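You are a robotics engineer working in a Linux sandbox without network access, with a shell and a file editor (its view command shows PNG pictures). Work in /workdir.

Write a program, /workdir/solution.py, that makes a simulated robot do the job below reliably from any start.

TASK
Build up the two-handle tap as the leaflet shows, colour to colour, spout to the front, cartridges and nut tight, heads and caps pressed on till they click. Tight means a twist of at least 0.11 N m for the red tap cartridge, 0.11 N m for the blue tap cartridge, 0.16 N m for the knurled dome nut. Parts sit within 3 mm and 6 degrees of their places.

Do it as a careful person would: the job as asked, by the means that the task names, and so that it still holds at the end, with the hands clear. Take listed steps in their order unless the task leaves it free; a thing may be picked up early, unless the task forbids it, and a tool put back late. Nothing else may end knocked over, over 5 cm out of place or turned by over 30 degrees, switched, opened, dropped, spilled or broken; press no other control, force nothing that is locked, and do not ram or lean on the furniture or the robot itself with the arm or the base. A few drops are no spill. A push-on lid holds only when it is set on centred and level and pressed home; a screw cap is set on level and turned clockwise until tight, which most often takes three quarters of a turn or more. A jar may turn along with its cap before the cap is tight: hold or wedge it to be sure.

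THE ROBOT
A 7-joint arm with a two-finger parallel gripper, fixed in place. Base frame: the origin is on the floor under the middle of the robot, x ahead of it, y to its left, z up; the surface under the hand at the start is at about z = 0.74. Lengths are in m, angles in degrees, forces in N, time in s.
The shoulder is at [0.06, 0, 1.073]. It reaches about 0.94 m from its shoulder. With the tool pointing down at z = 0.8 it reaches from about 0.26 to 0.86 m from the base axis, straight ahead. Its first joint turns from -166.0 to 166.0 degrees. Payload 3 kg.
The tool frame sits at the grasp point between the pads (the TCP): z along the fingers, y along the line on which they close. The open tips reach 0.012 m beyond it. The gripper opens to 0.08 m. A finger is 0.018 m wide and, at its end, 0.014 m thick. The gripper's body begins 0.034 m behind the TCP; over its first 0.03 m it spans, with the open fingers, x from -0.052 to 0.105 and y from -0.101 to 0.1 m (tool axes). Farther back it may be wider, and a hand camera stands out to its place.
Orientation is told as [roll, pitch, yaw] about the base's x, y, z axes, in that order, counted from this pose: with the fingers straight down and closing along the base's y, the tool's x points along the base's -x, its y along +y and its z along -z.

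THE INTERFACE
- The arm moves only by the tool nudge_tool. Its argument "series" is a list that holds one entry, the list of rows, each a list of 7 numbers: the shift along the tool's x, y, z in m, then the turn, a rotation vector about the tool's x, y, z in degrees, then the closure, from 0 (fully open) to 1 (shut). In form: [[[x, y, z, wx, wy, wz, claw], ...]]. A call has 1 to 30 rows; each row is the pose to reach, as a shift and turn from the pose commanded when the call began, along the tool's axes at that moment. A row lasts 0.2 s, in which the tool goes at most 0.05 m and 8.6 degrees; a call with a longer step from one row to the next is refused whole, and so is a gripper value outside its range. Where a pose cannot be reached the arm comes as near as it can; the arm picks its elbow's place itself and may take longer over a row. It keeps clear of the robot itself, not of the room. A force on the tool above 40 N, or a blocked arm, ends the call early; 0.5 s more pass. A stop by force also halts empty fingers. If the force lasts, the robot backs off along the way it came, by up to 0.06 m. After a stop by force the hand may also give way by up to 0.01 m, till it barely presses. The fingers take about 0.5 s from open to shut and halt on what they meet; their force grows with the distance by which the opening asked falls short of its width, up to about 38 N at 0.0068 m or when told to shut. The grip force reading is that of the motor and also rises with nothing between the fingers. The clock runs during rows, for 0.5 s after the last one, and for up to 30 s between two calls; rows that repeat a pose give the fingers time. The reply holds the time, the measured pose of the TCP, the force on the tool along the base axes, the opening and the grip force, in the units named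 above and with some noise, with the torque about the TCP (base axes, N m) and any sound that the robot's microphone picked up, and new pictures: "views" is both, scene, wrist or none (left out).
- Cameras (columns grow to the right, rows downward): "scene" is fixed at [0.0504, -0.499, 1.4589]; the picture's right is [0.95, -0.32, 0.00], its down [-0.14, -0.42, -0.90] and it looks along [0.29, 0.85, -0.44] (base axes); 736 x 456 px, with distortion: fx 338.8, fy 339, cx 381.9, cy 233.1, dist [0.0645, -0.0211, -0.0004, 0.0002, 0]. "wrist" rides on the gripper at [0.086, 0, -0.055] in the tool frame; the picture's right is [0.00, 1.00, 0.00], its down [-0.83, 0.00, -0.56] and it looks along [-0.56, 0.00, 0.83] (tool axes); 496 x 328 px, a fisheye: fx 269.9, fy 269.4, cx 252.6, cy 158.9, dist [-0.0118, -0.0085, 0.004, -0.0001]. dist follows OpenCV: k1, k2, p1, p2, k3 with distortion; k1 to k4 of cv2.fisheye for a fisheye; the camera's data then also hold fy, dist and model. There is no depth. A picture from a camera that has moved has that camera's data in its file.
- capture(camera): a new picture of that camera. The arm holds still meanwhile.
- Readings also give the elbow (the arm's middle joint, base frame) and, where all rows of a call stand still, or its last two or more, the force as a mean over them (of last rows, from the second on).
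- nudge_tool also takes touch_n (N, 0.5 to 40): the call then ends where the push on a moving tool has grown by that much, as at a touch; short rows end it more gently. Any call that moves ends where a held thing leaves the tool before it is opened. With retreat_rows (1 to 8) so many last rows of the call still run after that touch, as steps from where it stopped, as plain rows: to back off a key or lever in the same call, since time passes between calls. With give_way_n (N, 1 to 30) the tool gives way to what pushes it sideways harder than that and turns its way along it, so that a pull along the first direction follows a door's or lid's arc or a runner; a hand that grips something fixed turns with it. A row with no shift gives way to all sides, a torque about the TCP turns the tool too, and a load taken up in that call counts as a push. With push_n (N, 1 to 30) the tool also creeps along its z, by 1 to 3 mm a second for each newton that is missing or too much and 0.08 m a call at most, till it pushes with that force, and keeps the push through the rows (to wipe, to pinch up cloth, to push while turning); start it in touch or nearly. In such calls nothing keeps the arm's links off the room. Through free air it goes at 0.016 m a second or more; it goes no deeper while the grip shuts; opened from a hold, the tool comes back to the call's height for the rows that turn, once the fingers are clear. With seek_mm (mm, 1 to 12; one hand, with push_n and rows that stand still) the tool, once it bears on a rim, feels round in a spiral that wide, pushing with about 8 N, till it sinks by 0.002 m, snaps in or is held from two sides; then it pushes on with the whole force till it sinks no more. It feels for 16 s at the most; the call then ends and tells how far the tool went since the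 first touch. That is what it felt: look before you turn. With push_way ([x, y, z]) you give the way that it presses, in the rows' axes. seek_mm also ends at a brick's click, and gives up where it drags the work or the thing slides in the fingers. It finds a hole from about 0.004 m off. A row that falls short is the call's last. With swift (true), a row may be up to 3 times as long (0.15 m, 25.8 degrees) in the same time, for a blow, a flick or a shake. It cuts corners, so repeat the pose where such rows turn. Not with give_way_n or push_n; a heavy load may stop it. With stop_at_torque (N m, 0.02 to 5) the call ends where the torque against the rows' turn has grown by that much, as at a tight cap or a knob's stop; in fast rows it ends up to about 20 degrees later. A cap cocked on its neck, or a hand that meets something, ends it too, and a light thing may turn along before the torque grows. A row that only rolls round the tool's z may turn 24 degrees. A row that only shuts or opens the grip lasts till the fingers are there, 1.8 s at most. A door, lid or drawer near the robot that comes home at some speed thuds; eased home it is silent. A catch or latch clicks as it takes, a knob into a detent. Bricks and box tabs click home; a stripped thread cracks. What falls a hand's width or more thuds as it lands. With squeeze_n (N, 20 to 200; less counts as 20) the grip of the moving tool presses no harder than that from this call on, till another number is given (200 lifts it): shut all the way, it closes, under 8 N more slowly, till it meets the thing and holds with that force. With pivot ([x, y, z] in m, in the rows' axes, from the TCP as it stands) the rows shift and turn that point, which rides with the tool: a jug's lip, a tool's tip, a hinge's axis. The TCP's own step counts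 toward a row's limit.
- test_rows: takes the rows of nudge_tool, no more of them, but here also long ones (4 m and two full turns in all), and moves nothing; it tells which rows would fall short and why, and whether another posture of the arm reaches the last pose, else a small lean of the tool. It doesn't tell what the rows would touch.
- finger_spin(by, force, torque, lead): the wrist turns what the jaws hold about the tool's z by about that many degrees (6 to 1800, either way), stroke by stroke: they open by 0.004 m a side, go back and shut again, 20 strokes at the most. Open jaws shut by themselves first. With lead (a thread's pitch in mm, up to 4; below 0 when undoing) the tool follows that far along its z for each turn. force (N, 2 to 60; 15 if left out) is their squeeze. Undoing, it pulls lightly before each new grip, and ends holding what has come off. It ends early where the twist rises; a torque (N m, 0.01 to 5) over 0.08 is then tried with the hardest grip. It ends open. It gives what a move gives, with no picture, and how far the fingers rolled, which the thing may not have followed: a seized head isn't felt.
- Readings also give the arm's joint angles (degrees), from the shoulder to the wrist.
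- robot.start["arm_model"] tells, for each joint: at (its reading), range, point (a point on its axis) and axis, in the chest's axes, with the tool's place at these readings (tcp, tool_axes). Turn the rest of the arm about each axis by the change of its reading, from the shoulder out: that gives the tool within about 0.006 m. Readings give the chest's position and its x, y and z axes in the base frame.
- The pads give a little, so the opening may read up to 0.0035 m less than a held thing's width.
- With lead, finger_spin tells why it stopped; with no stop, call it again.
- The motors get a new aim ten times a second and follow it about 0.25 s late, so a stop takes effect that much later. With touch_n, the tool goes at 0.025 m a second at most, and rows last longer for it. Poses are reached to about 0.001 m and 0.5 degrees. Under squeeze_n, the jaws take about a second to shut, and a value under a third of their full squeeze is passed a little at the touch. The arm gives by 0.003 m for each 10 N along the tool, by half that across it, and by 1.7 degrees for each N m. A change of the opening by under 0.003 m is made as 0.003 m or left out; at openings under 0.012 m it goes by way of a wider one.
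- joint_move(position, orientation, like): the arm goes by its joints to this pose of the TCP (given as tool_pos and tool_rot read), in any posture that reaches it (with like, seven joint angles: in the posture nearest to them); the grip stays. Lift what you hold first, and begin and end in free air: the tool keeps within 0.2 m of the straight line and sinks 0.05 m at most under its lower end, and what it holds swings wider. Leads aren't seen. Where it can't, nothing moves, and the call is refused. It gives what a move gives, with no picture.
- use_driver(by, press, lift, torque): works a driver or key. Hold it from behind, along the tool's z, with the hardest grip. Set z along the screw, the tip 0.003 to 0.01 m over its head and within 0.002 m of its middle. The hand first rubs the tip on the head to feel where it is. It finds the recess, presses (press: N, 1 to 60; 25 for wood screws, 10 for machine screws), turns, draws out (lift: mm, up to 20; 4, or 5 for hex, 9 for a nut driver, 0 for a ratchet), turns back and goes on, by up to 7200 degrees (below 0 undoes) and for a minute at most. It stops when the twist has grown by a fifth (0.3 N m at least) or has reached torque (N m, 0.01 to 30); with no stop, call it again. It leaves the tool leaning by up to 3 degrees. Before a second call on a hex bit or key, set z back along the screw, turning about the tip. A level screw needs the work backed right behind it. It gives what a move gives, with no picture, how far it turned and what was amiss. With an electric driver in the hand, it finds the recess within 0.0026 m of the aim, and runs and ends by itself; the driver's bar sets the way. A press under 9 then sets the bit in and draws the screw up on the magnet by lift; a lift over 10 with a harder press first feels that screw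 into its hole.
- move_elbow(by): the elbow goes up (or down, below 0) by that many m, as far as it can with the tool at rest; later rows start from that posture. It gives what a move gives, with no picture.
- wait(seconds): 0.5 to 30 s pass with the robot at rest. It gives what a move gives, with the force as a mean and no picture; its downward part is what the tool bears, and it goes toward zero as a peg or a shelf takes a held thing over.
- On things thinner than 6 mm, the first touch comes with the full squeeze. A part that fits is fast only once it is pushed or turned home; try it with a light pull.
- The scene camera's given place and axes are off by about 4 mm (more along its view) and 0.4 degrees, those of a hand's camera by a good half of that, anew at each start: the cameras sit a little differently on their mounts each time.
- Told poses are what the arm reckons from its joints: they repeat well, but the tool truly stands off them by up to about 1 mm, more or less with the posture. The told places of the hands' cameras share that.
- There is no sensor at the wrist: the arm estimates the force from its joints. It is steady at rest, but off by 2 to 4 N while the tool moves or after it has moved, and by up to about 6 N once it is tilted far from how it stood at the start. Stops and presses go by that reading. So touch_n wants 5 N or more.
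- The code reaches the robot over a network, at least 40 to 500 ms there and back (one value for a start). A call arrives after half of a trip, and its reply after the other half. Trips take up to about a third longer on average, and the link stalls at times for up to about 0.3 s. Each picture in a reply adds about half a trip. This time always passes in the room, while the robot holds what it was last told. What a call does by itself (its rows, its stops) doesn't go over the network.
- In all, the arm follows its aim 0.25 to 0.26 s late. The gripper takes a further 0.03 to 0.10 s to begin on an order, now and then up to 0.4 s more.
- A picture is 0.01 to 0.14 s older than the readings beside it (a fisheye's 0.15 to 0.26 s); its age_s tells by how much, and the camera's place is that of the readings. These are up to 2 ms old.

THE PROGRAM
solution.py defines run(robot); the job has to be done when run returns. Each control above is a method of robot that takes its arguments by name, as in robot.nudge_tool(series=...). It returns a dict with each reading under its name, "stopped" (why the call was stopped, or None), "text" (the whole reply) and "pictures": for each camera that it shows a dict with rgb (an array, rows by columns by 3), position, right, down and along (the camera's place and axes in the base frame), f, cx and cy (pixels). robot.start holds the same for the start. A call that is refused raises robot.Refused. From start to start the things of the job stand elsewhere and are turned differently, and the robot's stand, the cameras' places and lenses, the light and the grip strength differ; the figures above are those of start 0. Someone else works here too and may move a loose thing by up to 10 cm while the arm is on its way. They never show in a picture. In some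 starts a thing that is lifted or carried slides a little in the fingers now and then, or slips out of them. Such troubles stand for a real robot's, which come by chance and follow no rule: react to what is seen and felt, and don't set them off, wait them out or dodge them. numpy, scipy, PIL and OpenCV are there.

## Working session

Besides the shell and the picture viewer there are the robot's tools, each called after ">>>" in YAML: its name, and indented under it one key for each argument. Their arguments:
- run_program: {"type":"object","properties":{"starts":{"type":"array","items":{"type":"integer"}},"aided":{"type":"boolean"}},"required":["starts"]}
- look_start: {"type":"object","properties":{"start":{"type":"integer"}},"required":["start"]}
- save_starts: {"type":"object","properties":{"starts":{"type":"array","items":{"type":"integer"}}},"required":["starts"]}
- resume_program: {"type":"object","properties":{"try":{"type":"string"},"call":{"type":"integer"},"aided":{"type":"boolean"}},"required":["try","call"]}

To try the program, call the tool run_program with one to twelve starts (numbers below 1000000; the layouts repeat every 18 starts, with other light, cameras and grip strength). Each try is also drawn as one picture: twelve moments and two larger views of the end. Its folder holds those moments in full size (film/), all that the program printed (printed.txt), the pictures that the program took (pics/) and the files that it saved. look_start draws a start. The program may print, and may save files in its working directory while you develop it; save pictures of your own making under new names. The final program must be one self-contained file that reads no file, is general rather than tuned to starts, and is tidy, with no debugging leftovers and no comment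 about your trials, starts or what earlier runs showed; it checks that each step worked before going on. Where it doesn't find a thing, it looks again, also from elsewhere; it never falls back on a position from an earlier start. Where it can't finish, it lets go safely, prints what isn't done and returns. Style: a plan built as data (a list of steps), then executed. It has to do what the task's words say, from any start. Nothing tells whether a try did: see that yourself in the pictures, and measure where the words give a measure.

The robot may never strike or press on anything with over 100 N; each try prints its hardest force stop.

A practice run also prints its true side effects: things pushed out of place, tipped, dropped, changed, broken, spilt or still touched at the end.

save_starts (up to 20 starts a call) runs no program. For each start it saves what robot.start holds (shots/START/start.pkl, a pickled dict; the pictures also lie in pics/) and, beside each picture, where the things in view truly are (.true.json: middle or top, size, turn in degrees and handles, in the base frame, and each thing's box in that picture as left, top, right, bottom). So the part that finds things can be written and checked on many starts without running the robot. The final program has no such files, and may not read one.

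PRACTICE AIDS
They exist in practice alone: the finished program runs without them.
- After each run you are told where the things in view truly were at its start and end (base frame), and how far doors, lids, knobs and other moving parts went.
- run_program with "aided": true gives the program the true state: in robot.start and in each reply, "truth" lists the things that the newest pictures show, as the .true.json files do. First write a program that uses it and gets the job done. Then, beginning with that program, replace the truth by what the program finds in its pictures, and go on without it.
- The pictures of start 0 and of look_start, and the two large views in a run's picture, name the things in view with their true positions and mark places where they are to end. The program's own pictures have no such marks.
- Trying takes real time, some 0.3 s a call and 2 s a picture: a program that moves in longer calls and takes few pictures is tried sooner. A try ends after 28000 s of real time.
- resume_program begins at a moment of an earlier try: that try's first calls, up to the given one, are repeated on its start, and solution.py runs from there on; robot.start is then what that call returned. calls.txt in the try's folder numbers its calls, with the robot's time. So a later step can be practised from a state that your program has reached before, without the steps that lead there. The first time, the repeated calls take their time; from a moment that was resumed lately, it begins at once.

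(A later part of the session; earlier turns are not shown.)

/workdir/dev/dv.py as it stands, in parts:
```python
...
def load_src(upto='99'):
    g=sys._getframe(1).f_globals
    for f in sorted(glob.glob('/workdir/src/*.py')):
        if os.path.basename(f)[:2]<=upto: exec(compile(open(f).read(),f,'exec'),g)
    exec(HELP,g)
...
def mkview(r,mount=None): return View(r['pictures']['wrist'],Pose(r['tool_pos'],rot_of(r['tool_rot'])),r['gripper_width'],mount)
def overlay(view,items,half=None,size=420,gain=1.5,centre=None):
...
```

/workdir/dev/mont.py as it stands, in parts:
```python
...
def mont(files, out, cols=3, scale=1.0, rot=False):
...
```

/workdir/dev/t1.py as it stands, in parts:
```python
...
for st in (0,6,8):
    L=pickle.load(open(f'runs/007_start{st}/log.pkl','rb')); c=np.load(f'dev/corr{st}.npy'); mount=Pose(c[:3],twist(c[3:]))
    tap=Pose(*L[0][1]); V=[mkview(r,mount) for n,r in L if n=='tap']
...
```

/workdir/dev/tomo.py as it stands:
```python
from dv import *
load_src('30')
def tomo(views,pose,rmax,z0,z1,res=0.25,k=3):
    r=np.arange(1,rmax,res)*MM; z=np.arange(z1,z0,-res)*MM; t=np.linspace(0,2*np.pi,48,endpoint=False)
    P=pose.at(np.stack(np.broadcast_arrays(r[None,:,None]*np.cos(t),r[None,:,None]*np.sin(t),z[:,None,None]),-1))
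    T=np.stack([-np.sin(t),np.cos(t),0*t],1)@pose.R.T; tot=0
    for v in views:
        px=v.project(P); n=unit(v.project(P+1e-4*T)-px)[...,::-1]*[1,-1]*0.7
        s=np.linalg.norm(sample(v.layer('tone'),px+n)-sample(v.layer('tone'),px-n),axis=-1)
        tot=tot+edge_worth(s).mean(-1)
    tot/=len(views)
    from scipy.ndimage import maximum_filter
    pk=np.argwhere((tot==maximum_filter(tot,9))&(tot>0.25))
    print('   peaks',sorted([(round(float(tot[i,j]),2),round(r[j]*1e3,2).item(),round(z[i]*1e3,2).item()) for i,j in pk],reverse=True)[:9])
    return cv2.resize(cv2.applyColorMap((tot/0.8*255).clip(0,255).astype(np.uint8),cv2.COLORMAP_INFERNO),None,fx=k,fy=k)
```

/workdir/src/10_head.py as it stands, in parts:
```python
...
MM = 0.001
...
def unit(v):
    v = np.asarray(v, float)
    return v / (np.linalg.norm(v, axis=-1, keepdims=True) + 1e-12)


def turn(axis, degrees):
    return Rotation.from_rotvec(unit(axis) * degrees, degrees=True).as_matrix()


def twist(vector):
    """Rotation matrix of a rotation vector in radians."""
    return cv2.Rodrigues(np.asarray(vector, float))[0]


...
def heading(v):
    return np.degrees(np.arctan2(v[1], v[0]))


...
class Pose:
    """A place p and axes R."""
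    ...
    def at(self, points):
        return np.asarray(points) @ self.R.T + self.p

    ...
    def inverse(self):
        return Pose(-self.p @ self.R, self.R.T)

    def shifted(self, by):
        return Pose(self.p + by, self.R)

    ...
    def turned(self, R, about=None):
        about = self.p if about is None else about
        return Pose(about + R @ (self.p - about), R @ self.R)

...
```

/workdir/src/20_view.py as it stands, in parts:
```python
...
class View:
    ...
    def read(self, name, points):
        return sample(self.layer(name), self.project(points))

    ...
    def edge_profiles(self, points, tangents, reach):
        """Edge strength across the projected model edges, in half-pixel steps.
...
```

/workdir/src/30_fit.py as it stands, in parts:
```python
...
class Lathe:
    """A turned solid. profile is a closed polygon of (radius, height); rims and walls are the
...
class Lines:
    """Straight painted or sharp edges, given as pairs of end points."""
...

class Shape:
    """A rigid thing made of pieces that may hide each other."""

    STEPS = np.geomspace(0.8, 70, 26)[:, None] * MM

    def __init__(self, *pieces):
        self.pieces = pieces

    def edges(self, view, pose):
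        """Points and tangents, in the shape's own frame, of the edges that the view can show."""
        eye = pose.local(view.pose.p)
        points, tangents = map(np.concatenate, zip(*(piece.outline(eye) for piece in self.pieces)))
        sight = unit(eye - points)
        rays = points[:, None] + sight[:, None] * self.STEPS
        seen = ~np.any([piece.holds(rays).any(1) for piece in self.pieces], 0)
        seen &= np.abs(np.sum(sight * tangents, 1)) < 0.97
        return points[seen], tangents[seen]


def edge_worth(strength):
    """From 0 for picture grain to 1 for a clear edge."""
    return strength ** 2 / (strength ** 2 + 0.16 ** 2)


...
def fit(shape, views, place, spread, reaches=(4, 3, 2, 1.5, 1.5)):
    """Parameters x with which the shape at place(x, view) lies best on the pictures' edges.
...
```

View /workdir/dev/m.png

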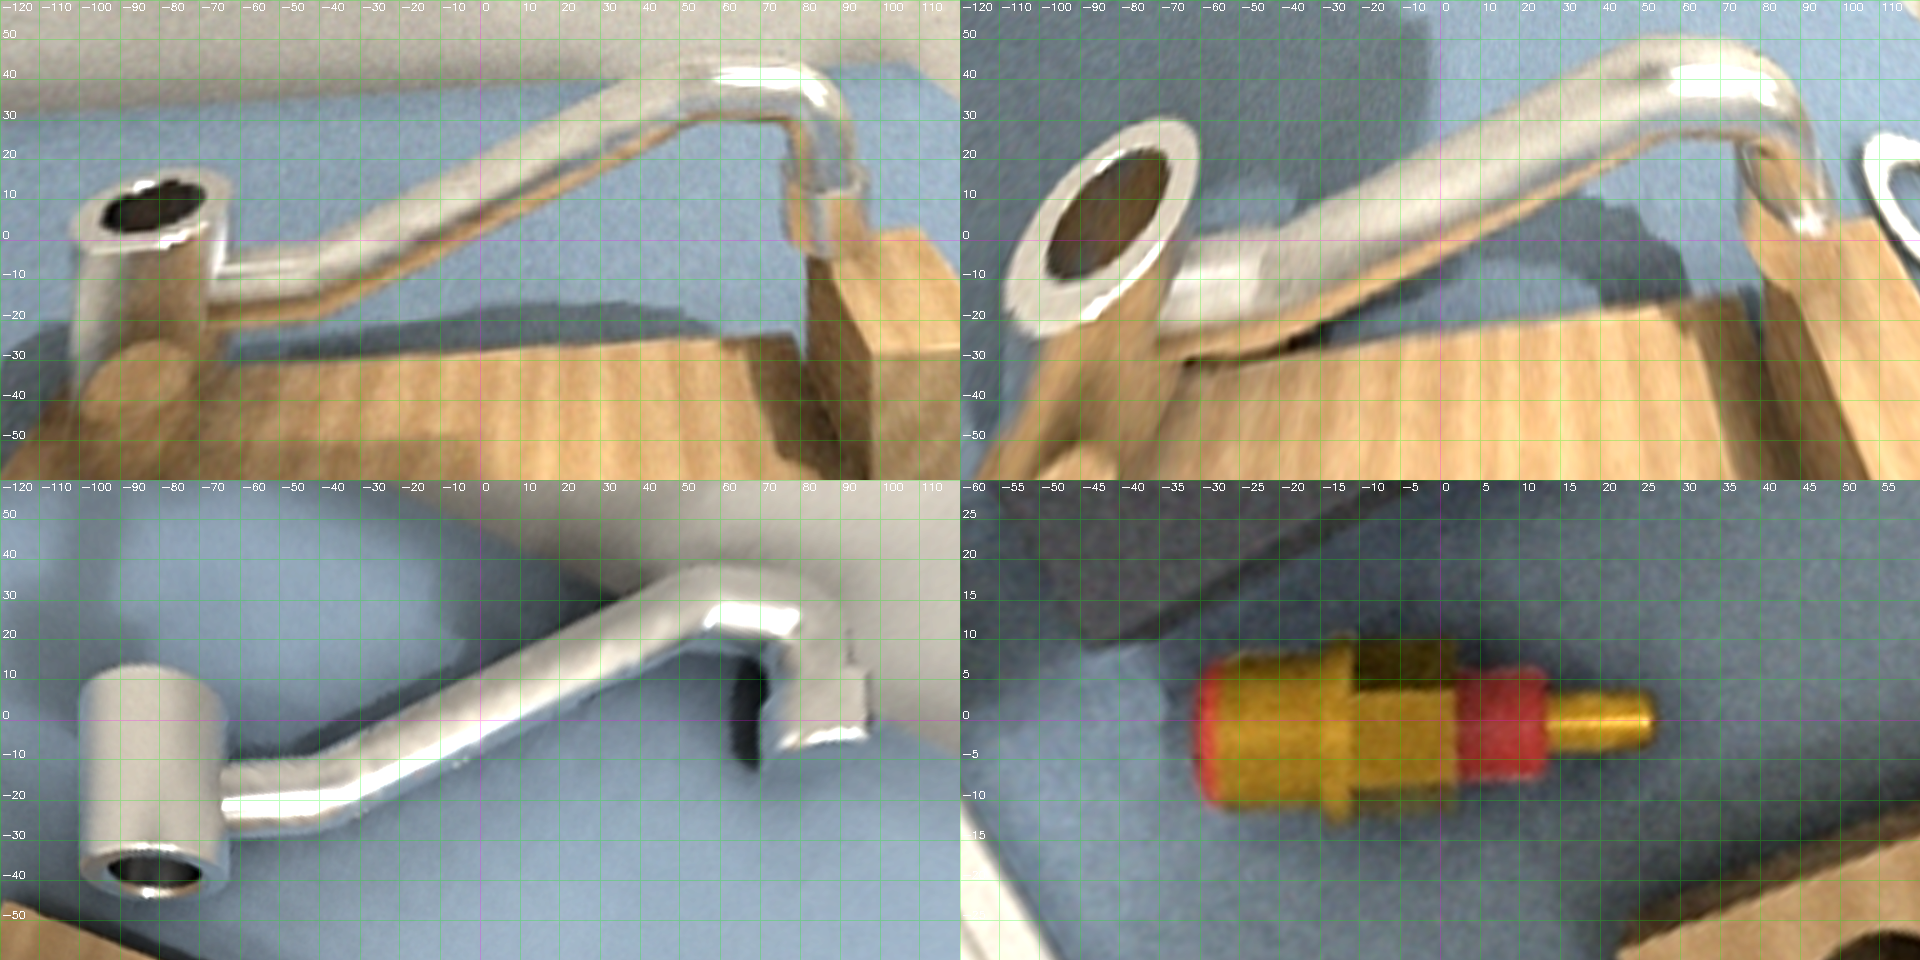

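```bash
cd /workdir; python3 - <<'EOF'
s=open('src/30_fit.py').read()
s=s.replace('''class Shape:
''','''class Tube:
    """A round tube along a line of points."""

    def __init__(self, path, radius):
        path, self.radius = np.array(path) * MM, radius * MM
        self.segments = list(zip(path[:-1], path[1:]))

    def holds(self, points):
        inside = np.zeros(points.shape[:-1], bool)
        for a, b in self.segments:
            t = np.clip((points - a) @ (b - a) / np.sum((b - a) ** 2), 0, 1)
            inside |= np.linalg.norm(points - a - t[..., None] * (b - a), axis=-1) < self.radius - 0.4 * MM
        return inside

    def outline(self, eye):
        points, tangents = [], []
        for a, b in self.segments:
            count = max(1, int(np.linalg.norm(b - a) / (2 * MM)))
            line = a + (b - a) * ((np.arange(count) + 0.5) / count)[:, None]
            aside = self.radius * unit(np.cross(b - a, eye - line))
            points += [line + aside, line - aside]
            tangents.append(np.tile(unit(b - a), (2 * count, 1)))
        return np.concatenate(points), np.concatenate(tangents)


class Shape:
''')
open('src/30_fit.py','w').write(s)
EOF
cat > src/35_parts.py <<'EOF'
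TABLE=0.74
def rectangle(x0, x1, y0, y1, z):
    corners = [(x0, y0, z), (x1, y0, z), (x1, y1, z), (x0, y1, z)]
    return list(zip(corners, corners[1:] + corners[:1]))
BOSS=[(10,0),(15.7,0),(15.7,14.8),(10,14.8)]
TAP=Shape(Lathe(BOSS,[1,2,3],[1],at=(-90,0,44)),Lathe(BOSS,[1,2,3],[1],at=(90,0,44)),
  Lathe([(0,0),(10.7,0),(10.7,47.9),(9.3,49.2),(5.5,49.2),(5.5,61.6),(4.7,62.4),(0,62.4)],[1,2,6],[1],at=(0,0,44)),
  Lines(rectangle(-108.3,-71.7,-42.4,-31.6,18)+rectangle(71.7,108.3,-42.4,-31.6,18)))
def spout(q):
    return Shape(Lathe([(q[0],0),(q[1],0),(q[1],q[2]),(q[0],q[2])],[0,1,2,3],[1]),
      Tube([(18,0,q[3]),(q[4],0,q[3]),(q[5],0,q[6]),(q[7],0,q[6]),(q[8],0,q[9]),(q[8],0,q[10])],q[11]),
      Lathe([(0,0),(q[12],0),(q[12],q[10]-q[13]),(0,q[10]-q[13])],[1],[1],at=(q[8],0,q[13])))
EOF
cat > dev/t2.py <<'EOF'
from tomo import *
load_src('35')
data=[]
for st in (0,6,8):
    L=pickle.load(open(f'runs/007_start{st}/log.pkl','rb')); c=np.load(f'dev/corr{st}.npy')
    tap0=Pose(*L[0][1]); V=[mkview(r) for n,r in L if n=='tap']
    mount_of=lambda x: Pose(x[4:7],twist(x[7:10]))
    tap_of=lambda x: Pose(tap0.p+x[:3],twist([0,0,x[3]])@tap0.R)
    place=lambda x,v: v.pose@(v.told@mount_of(x)).inverse()@tap_of(x)
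    t=time.time()
    x=fit(TAP,V,place,[.005,.005,.002,.02,.003,.003,.004,.005,.005,.005],(10,7,5,3,2,1.5,1.5,1.5)); tap=tap_of(x)
    print(st,round(time.time()-t,1),tap.p.round(4),round(heading(tap.R[:,0]),2),(x[4:7]*1e3).round(2),np.degrees(x[7:]).round(2),'| sift',(c[:3]*1e3).round(2),np.degrees(c[3:]).round(2))
    mount=mount_of(x); V=[mkview(r,mount) for n,r in L if n=='tap']
    print('   per view shift',[ (fit(TAP,[v],lambda x,v:tap.shifted(x),[.002]*3,(2,1.5))*1e3).round(1).tolist() for v in V])
    if st!=8: data.append([mkview(r,mount) for n,r in L if n=='spout'])
q=np.array([11.5,18,38,16.5,40,136,68,157,168,54,44,8,10,30.])
d=turn(Z,-98)@X
P=[Pose([0.861,-0.102,0.755],turn(Z,-110)@turn(X,-90))@Pose([-0.082,0,-0.036]),Pose(np.array([0.596,0.521,0.754])-0.082*d,turn(Z,-98))]
def refit(sh,V,p,reaches):
    mid=p.at([0.07,0,0.03]); pl=lambda x,v: p.turned(twist(x[3:]),mid).shifted(x[:3])
    return pl(fit(sh,V,pl,[.005]*3+[.1]*3,reaches),0)
P=[refit(spout(q),V,p,(8,6,4,3,2,2)) for V,p in zip(data,P)]
def score(q):
    sh=spout(q); tot=0
    for V,p in zip(data,P):
        for v in V:
            pt,tg=sh.edges(v,p); _,_,s,seen=v.edge_profiles(p.at(pt),tg@p.R.T,1)
            tot+=np.sum(edge_worth(s[:,2]/1.5)-0.15)
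    return tot
best=score(q)
for step in (1,1,0.5,0.5,0.25):
    for i in range(len(q)):
        for sg in (1,-1):
            while True:
                q2=q.copy(); q2[i]+=sg*step; s=score(q2)
                if s>best: q,best=q2,s
                else: break
    P=[refit(spout(q),V,p,(2,1.5)) for V,p in zip(data,P)]; best=score(q); print(best,q.tolist())
for p in P: print(p.p.round(4),p.R.round(3).tolist())
mont([overlay(v,[(spout(q),p)],size=600,gain=1.2) for V,p in zip(data,P) for v in V[:3]],'dev/m.png',3)
EOF
python3 dev/t2.py
```

```text
0 0.4 [0.6186 0.1944 0.74  ] -45.05 [ 2.61  1.13 -3.84] [-0.08  0.29 -0.15] | sift [ 2.66  1.49 -3.78] [-0.03  0.29 -0.18]
   per view shift [[0.1, -0.1, 0.1], [0.0, 0.2, 0.2], [-0.1, 0.0, 0.2], [-0.0, -0.1, 0.1], [0.0, 0.1, -0.4], [-0.1, 0.1, 0.1], [-0.2, -0.1, -0.2], [0.1, -0.4, -0.3], [0.2, 0.4, -0.2], [0.1, 0.2, 0.1]]
6 0.5 [0.3498 0.575  0.7395] -0.02 [-0.61 -0.61 -3.32] [-0.1   0.05  0.16] | sift [-0.77 -0.47 -3.21] [-0.04  0.13  0.02]
   per view shift [[0.0, -0.0, 0.2], [0.1, -0.0, 0.1], [-0.3, 0.1, -0.1], [-0.1, -0.2, -0.0], [0.2, -0.1, -0.2], [-0.2, 0.1, 0.3], [-0.0, -0.1, -0.2], [0.1, -0.3, 0.2], [-0.1, 0.3, -0.0], [0.0, 0.2, -0.0]]
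8 0.4 [0.3505 0.6254 0.7396] -0.05 [1.27 0.54 5.96] [-0.02 -0.34  0.23] | sift [1.26 0.13 5.97] [-0.05 -0.31  0.21]
   per view shift [[0.1, 0.2, 0.2], [0.1, -0.0, -0.2], [-0.1, 0.0, -0.4], [-0.0, -0.2, -0.2], [-0.1, 0.3, -0.3], [-0.1, -0.1, 0.0], [0.1, 0.2, 0.0], [-0.1, 0.2, -0.1], [0.1, 0.2, 0.1], [0.1, -0.2, -0.1]]
1330.9681 [11.5, 18.0, 38.0, 17.5, 40.0, 136.0, 68.0, 159.0, 168.0, 54.0, 45.0, 8.0, 10.0, 29.0]
1390.7659 [11.5, 18.0, 38.0, 18.5, 40.0, 136.0, 68.0, 159.0, 168.0, 53.0, 47.0, 8.0, 10.0, 29.0]
1467.0038 [11.5, 18.0, 38.0, 18.5, 40.0, 136.0, 68.0, 160.5, 168.0, 53.5, 47.0, 8.5, 10.0, 29.0]
1465.626 [11.5, 18.0, 38.0, 18.5, 40.0, 136.0, 68.0, 160.5, 167.5, 53.5, 47.0, 8.5, 10.0, 29.0]
1468.7985 [11.5, 18.0, 38.0, 18.5, 40.0, 136.0, 68.0, 160.25, 167.5, 53.5, 47.0, 8.5, 10.25, 29.0]
[ 0.8522 -0.0129  0.757 ] [[-0.331, 0.019, 0.943], [-0.943, 0.041, -0.332], [-0.045, -0.999, 0.004]]
[0.6073 0.6013 0.755 ] [[-0.136, 0.991, -0.01], [-0.991, -0.136, 0.008], [0.006, 0.011, 1.0]]
```

View /workdir/dev/m.png

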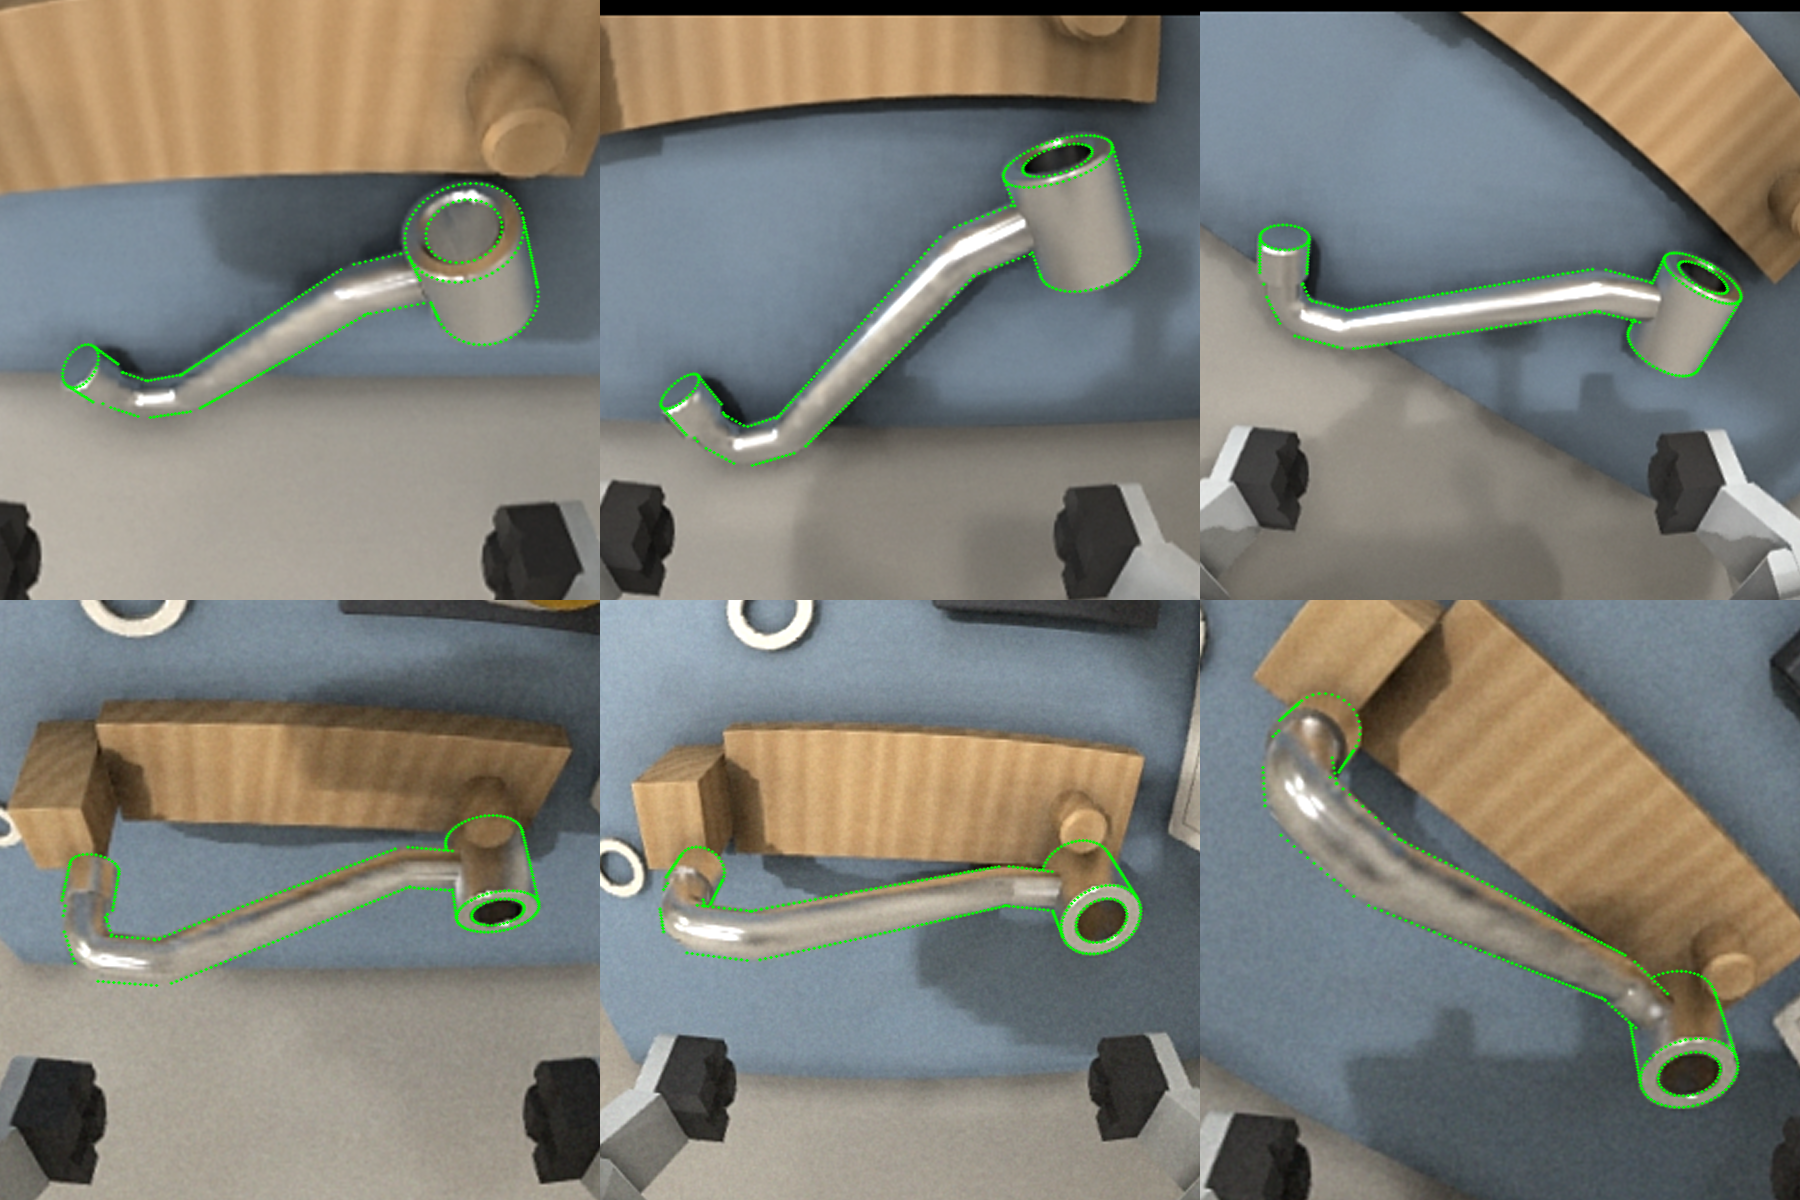

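```bash
cd /workdir; ls -la . src dev runs; wc -l src/* dev/*.py solution.py
```

```text
.:
total 48
drwxr-xr-x  8 agent agent  4096 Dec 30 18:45 .
drwxr-xr-x 22 root  root   4096 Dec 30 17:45 ..
drwxr-xr-x  2 agent agent  4096 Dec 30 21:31 dev
drwxr-xr-x  2 agent agent  4096 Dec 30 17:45 pics
drwxr-xr-x 10 agent agent  4096 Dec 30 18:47 runs
drwxr-xr-x 20 agent agent  4096 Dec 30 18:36 shots
-rw-r--r--  1 agent agent 13892 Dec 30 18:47 solution.py
drwxr-xr-x  2 agent agent  4096 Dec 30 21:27 src
drwxr-xr-x  3 agent agent  4096 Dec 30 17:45 start0

dev:
total 22472
drwxr-xr-x 2 agent agent    4096 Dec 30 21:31 .
drwxr-xr-x 8 agent agent    4096 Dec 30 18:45 ..
-rw-r--r-- 1 agent agent    1644 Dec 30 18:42 ba0.py
-rw-r--r-- 1 agent agent    1913 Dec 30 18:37 base0.py
-rw-r--r-- 1 agent agent     176 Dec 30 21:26 corr.npy
-rw-r--r-- 1 agent agent     176 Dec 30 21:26 corr0.npy
-rw-r--r-- 1 agent agent     176 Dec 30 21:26 corr6.npy
-rw-r--r-- 1 agent agent     176 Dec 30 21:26 corr8.npy
-rw-r--r-- 1 agent agent    1251 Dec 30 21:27 dv.py
-rw-r--r-- 1 agent agent    1525 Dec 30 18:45 findtap0.py
-rw-r--r-- 1 agent agent    2242 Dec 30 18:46 findtap1.py
-rw-r--r-- 1 agent agent     847 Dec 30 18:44 grid.py
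-rw-r--r-- 1 agent agent 2406148 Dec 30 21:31 m.png
-rw-r--r-- 1 agent agent  300933 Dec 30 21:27 m2.png
-rw-r--r-- 1 agent agent     814 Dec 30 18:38 mont.py
-rw-r--r-- 1 agent agent 2843573 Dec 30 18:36 scene_a.png
-rw-r--r-- 1 agent agent 2905505 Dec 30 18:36 scene_b.png
-rw-r--r-- 1 agent agent 2818467 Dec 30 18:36 scene_c.png
-rw-r--r-- 1 agent agent    1831 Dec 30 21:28 t1.py
-rw-r--r-- 1 agent agent    2168 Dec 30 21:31 t2.py
-rw-r--r-- 1 agent agent 7337494 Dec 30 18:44 tap8.pkl
-rw-r--r-- 1 agent agent     970 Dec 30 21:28 tomo.py
-rw-r--r-- 1 agent agent    1533 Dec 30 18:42 vis0.py
-rw-r--r-- 1 agent agent 2230604 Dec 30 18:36 wrist_a.png
-rw-r--r-- 1 agent agent 2078311 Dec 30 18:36 wrist_b.png

runs:
total 40
drwxr-xr-x 10 agent agent 4096 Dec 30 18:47 .
drwxr-xr-x  8 agent agent 4096 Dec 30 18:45 ..
drwxr-xr-x  3 agent agent 4096 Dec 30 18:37 002_start8
drwxr-xr-x  4 agent agent 4096 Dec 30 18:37 003_start8
drwxr-xr-x  4 agent agent 4096 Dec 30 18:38 004_start8
drwxr-xr-x  4 agent agent 4096 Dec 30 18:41 005_start8
drwxr-xr-x  4 agent agent 4096 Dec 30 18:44 006_start8
drwxr-xr-x  4 agent agent 4096 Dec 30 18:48 007_start0
drwxr-xr-x  4 agent agent 4096 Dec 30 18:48 007_start6
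drwxr-xr-x  4 agent agent 4096 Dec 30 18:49 007_start8

src:
total 36
drwxr-xr-x 2 agent agent 4096 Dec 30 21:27 .
drwxr-xr-x 8 agent agent 4096 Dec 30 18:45 ..
-rw-r--r-- 1 agent agent 2045 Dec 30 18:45 10_head.py
-rw-r--r-- 1 agent agent 6120 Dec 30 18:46 20_view.py
-rw-r--r-- 1 agent agent 8348 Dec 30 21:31 30_fit.py
-rw-r--r-- 1 agent agent  797 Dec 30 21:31 35_parts.py
   81 src/10_head.py
  127 src/20_view.py
  174 src/30_fit.py
   12 src/35_parts.py
   38 dev/ba0.py
   37 dev/base0.py
   21 dev/dv.py
   30 dev/findtap0.py
   34 dev/findtap1.py
   10 dev/grid.py
   15 dev/mont.py
   24 dev/t1.py
   40 dev/t2.py
   15 dev/tomo.py
   29 dev/vis0.py
  312 solution.py
  999 total
```

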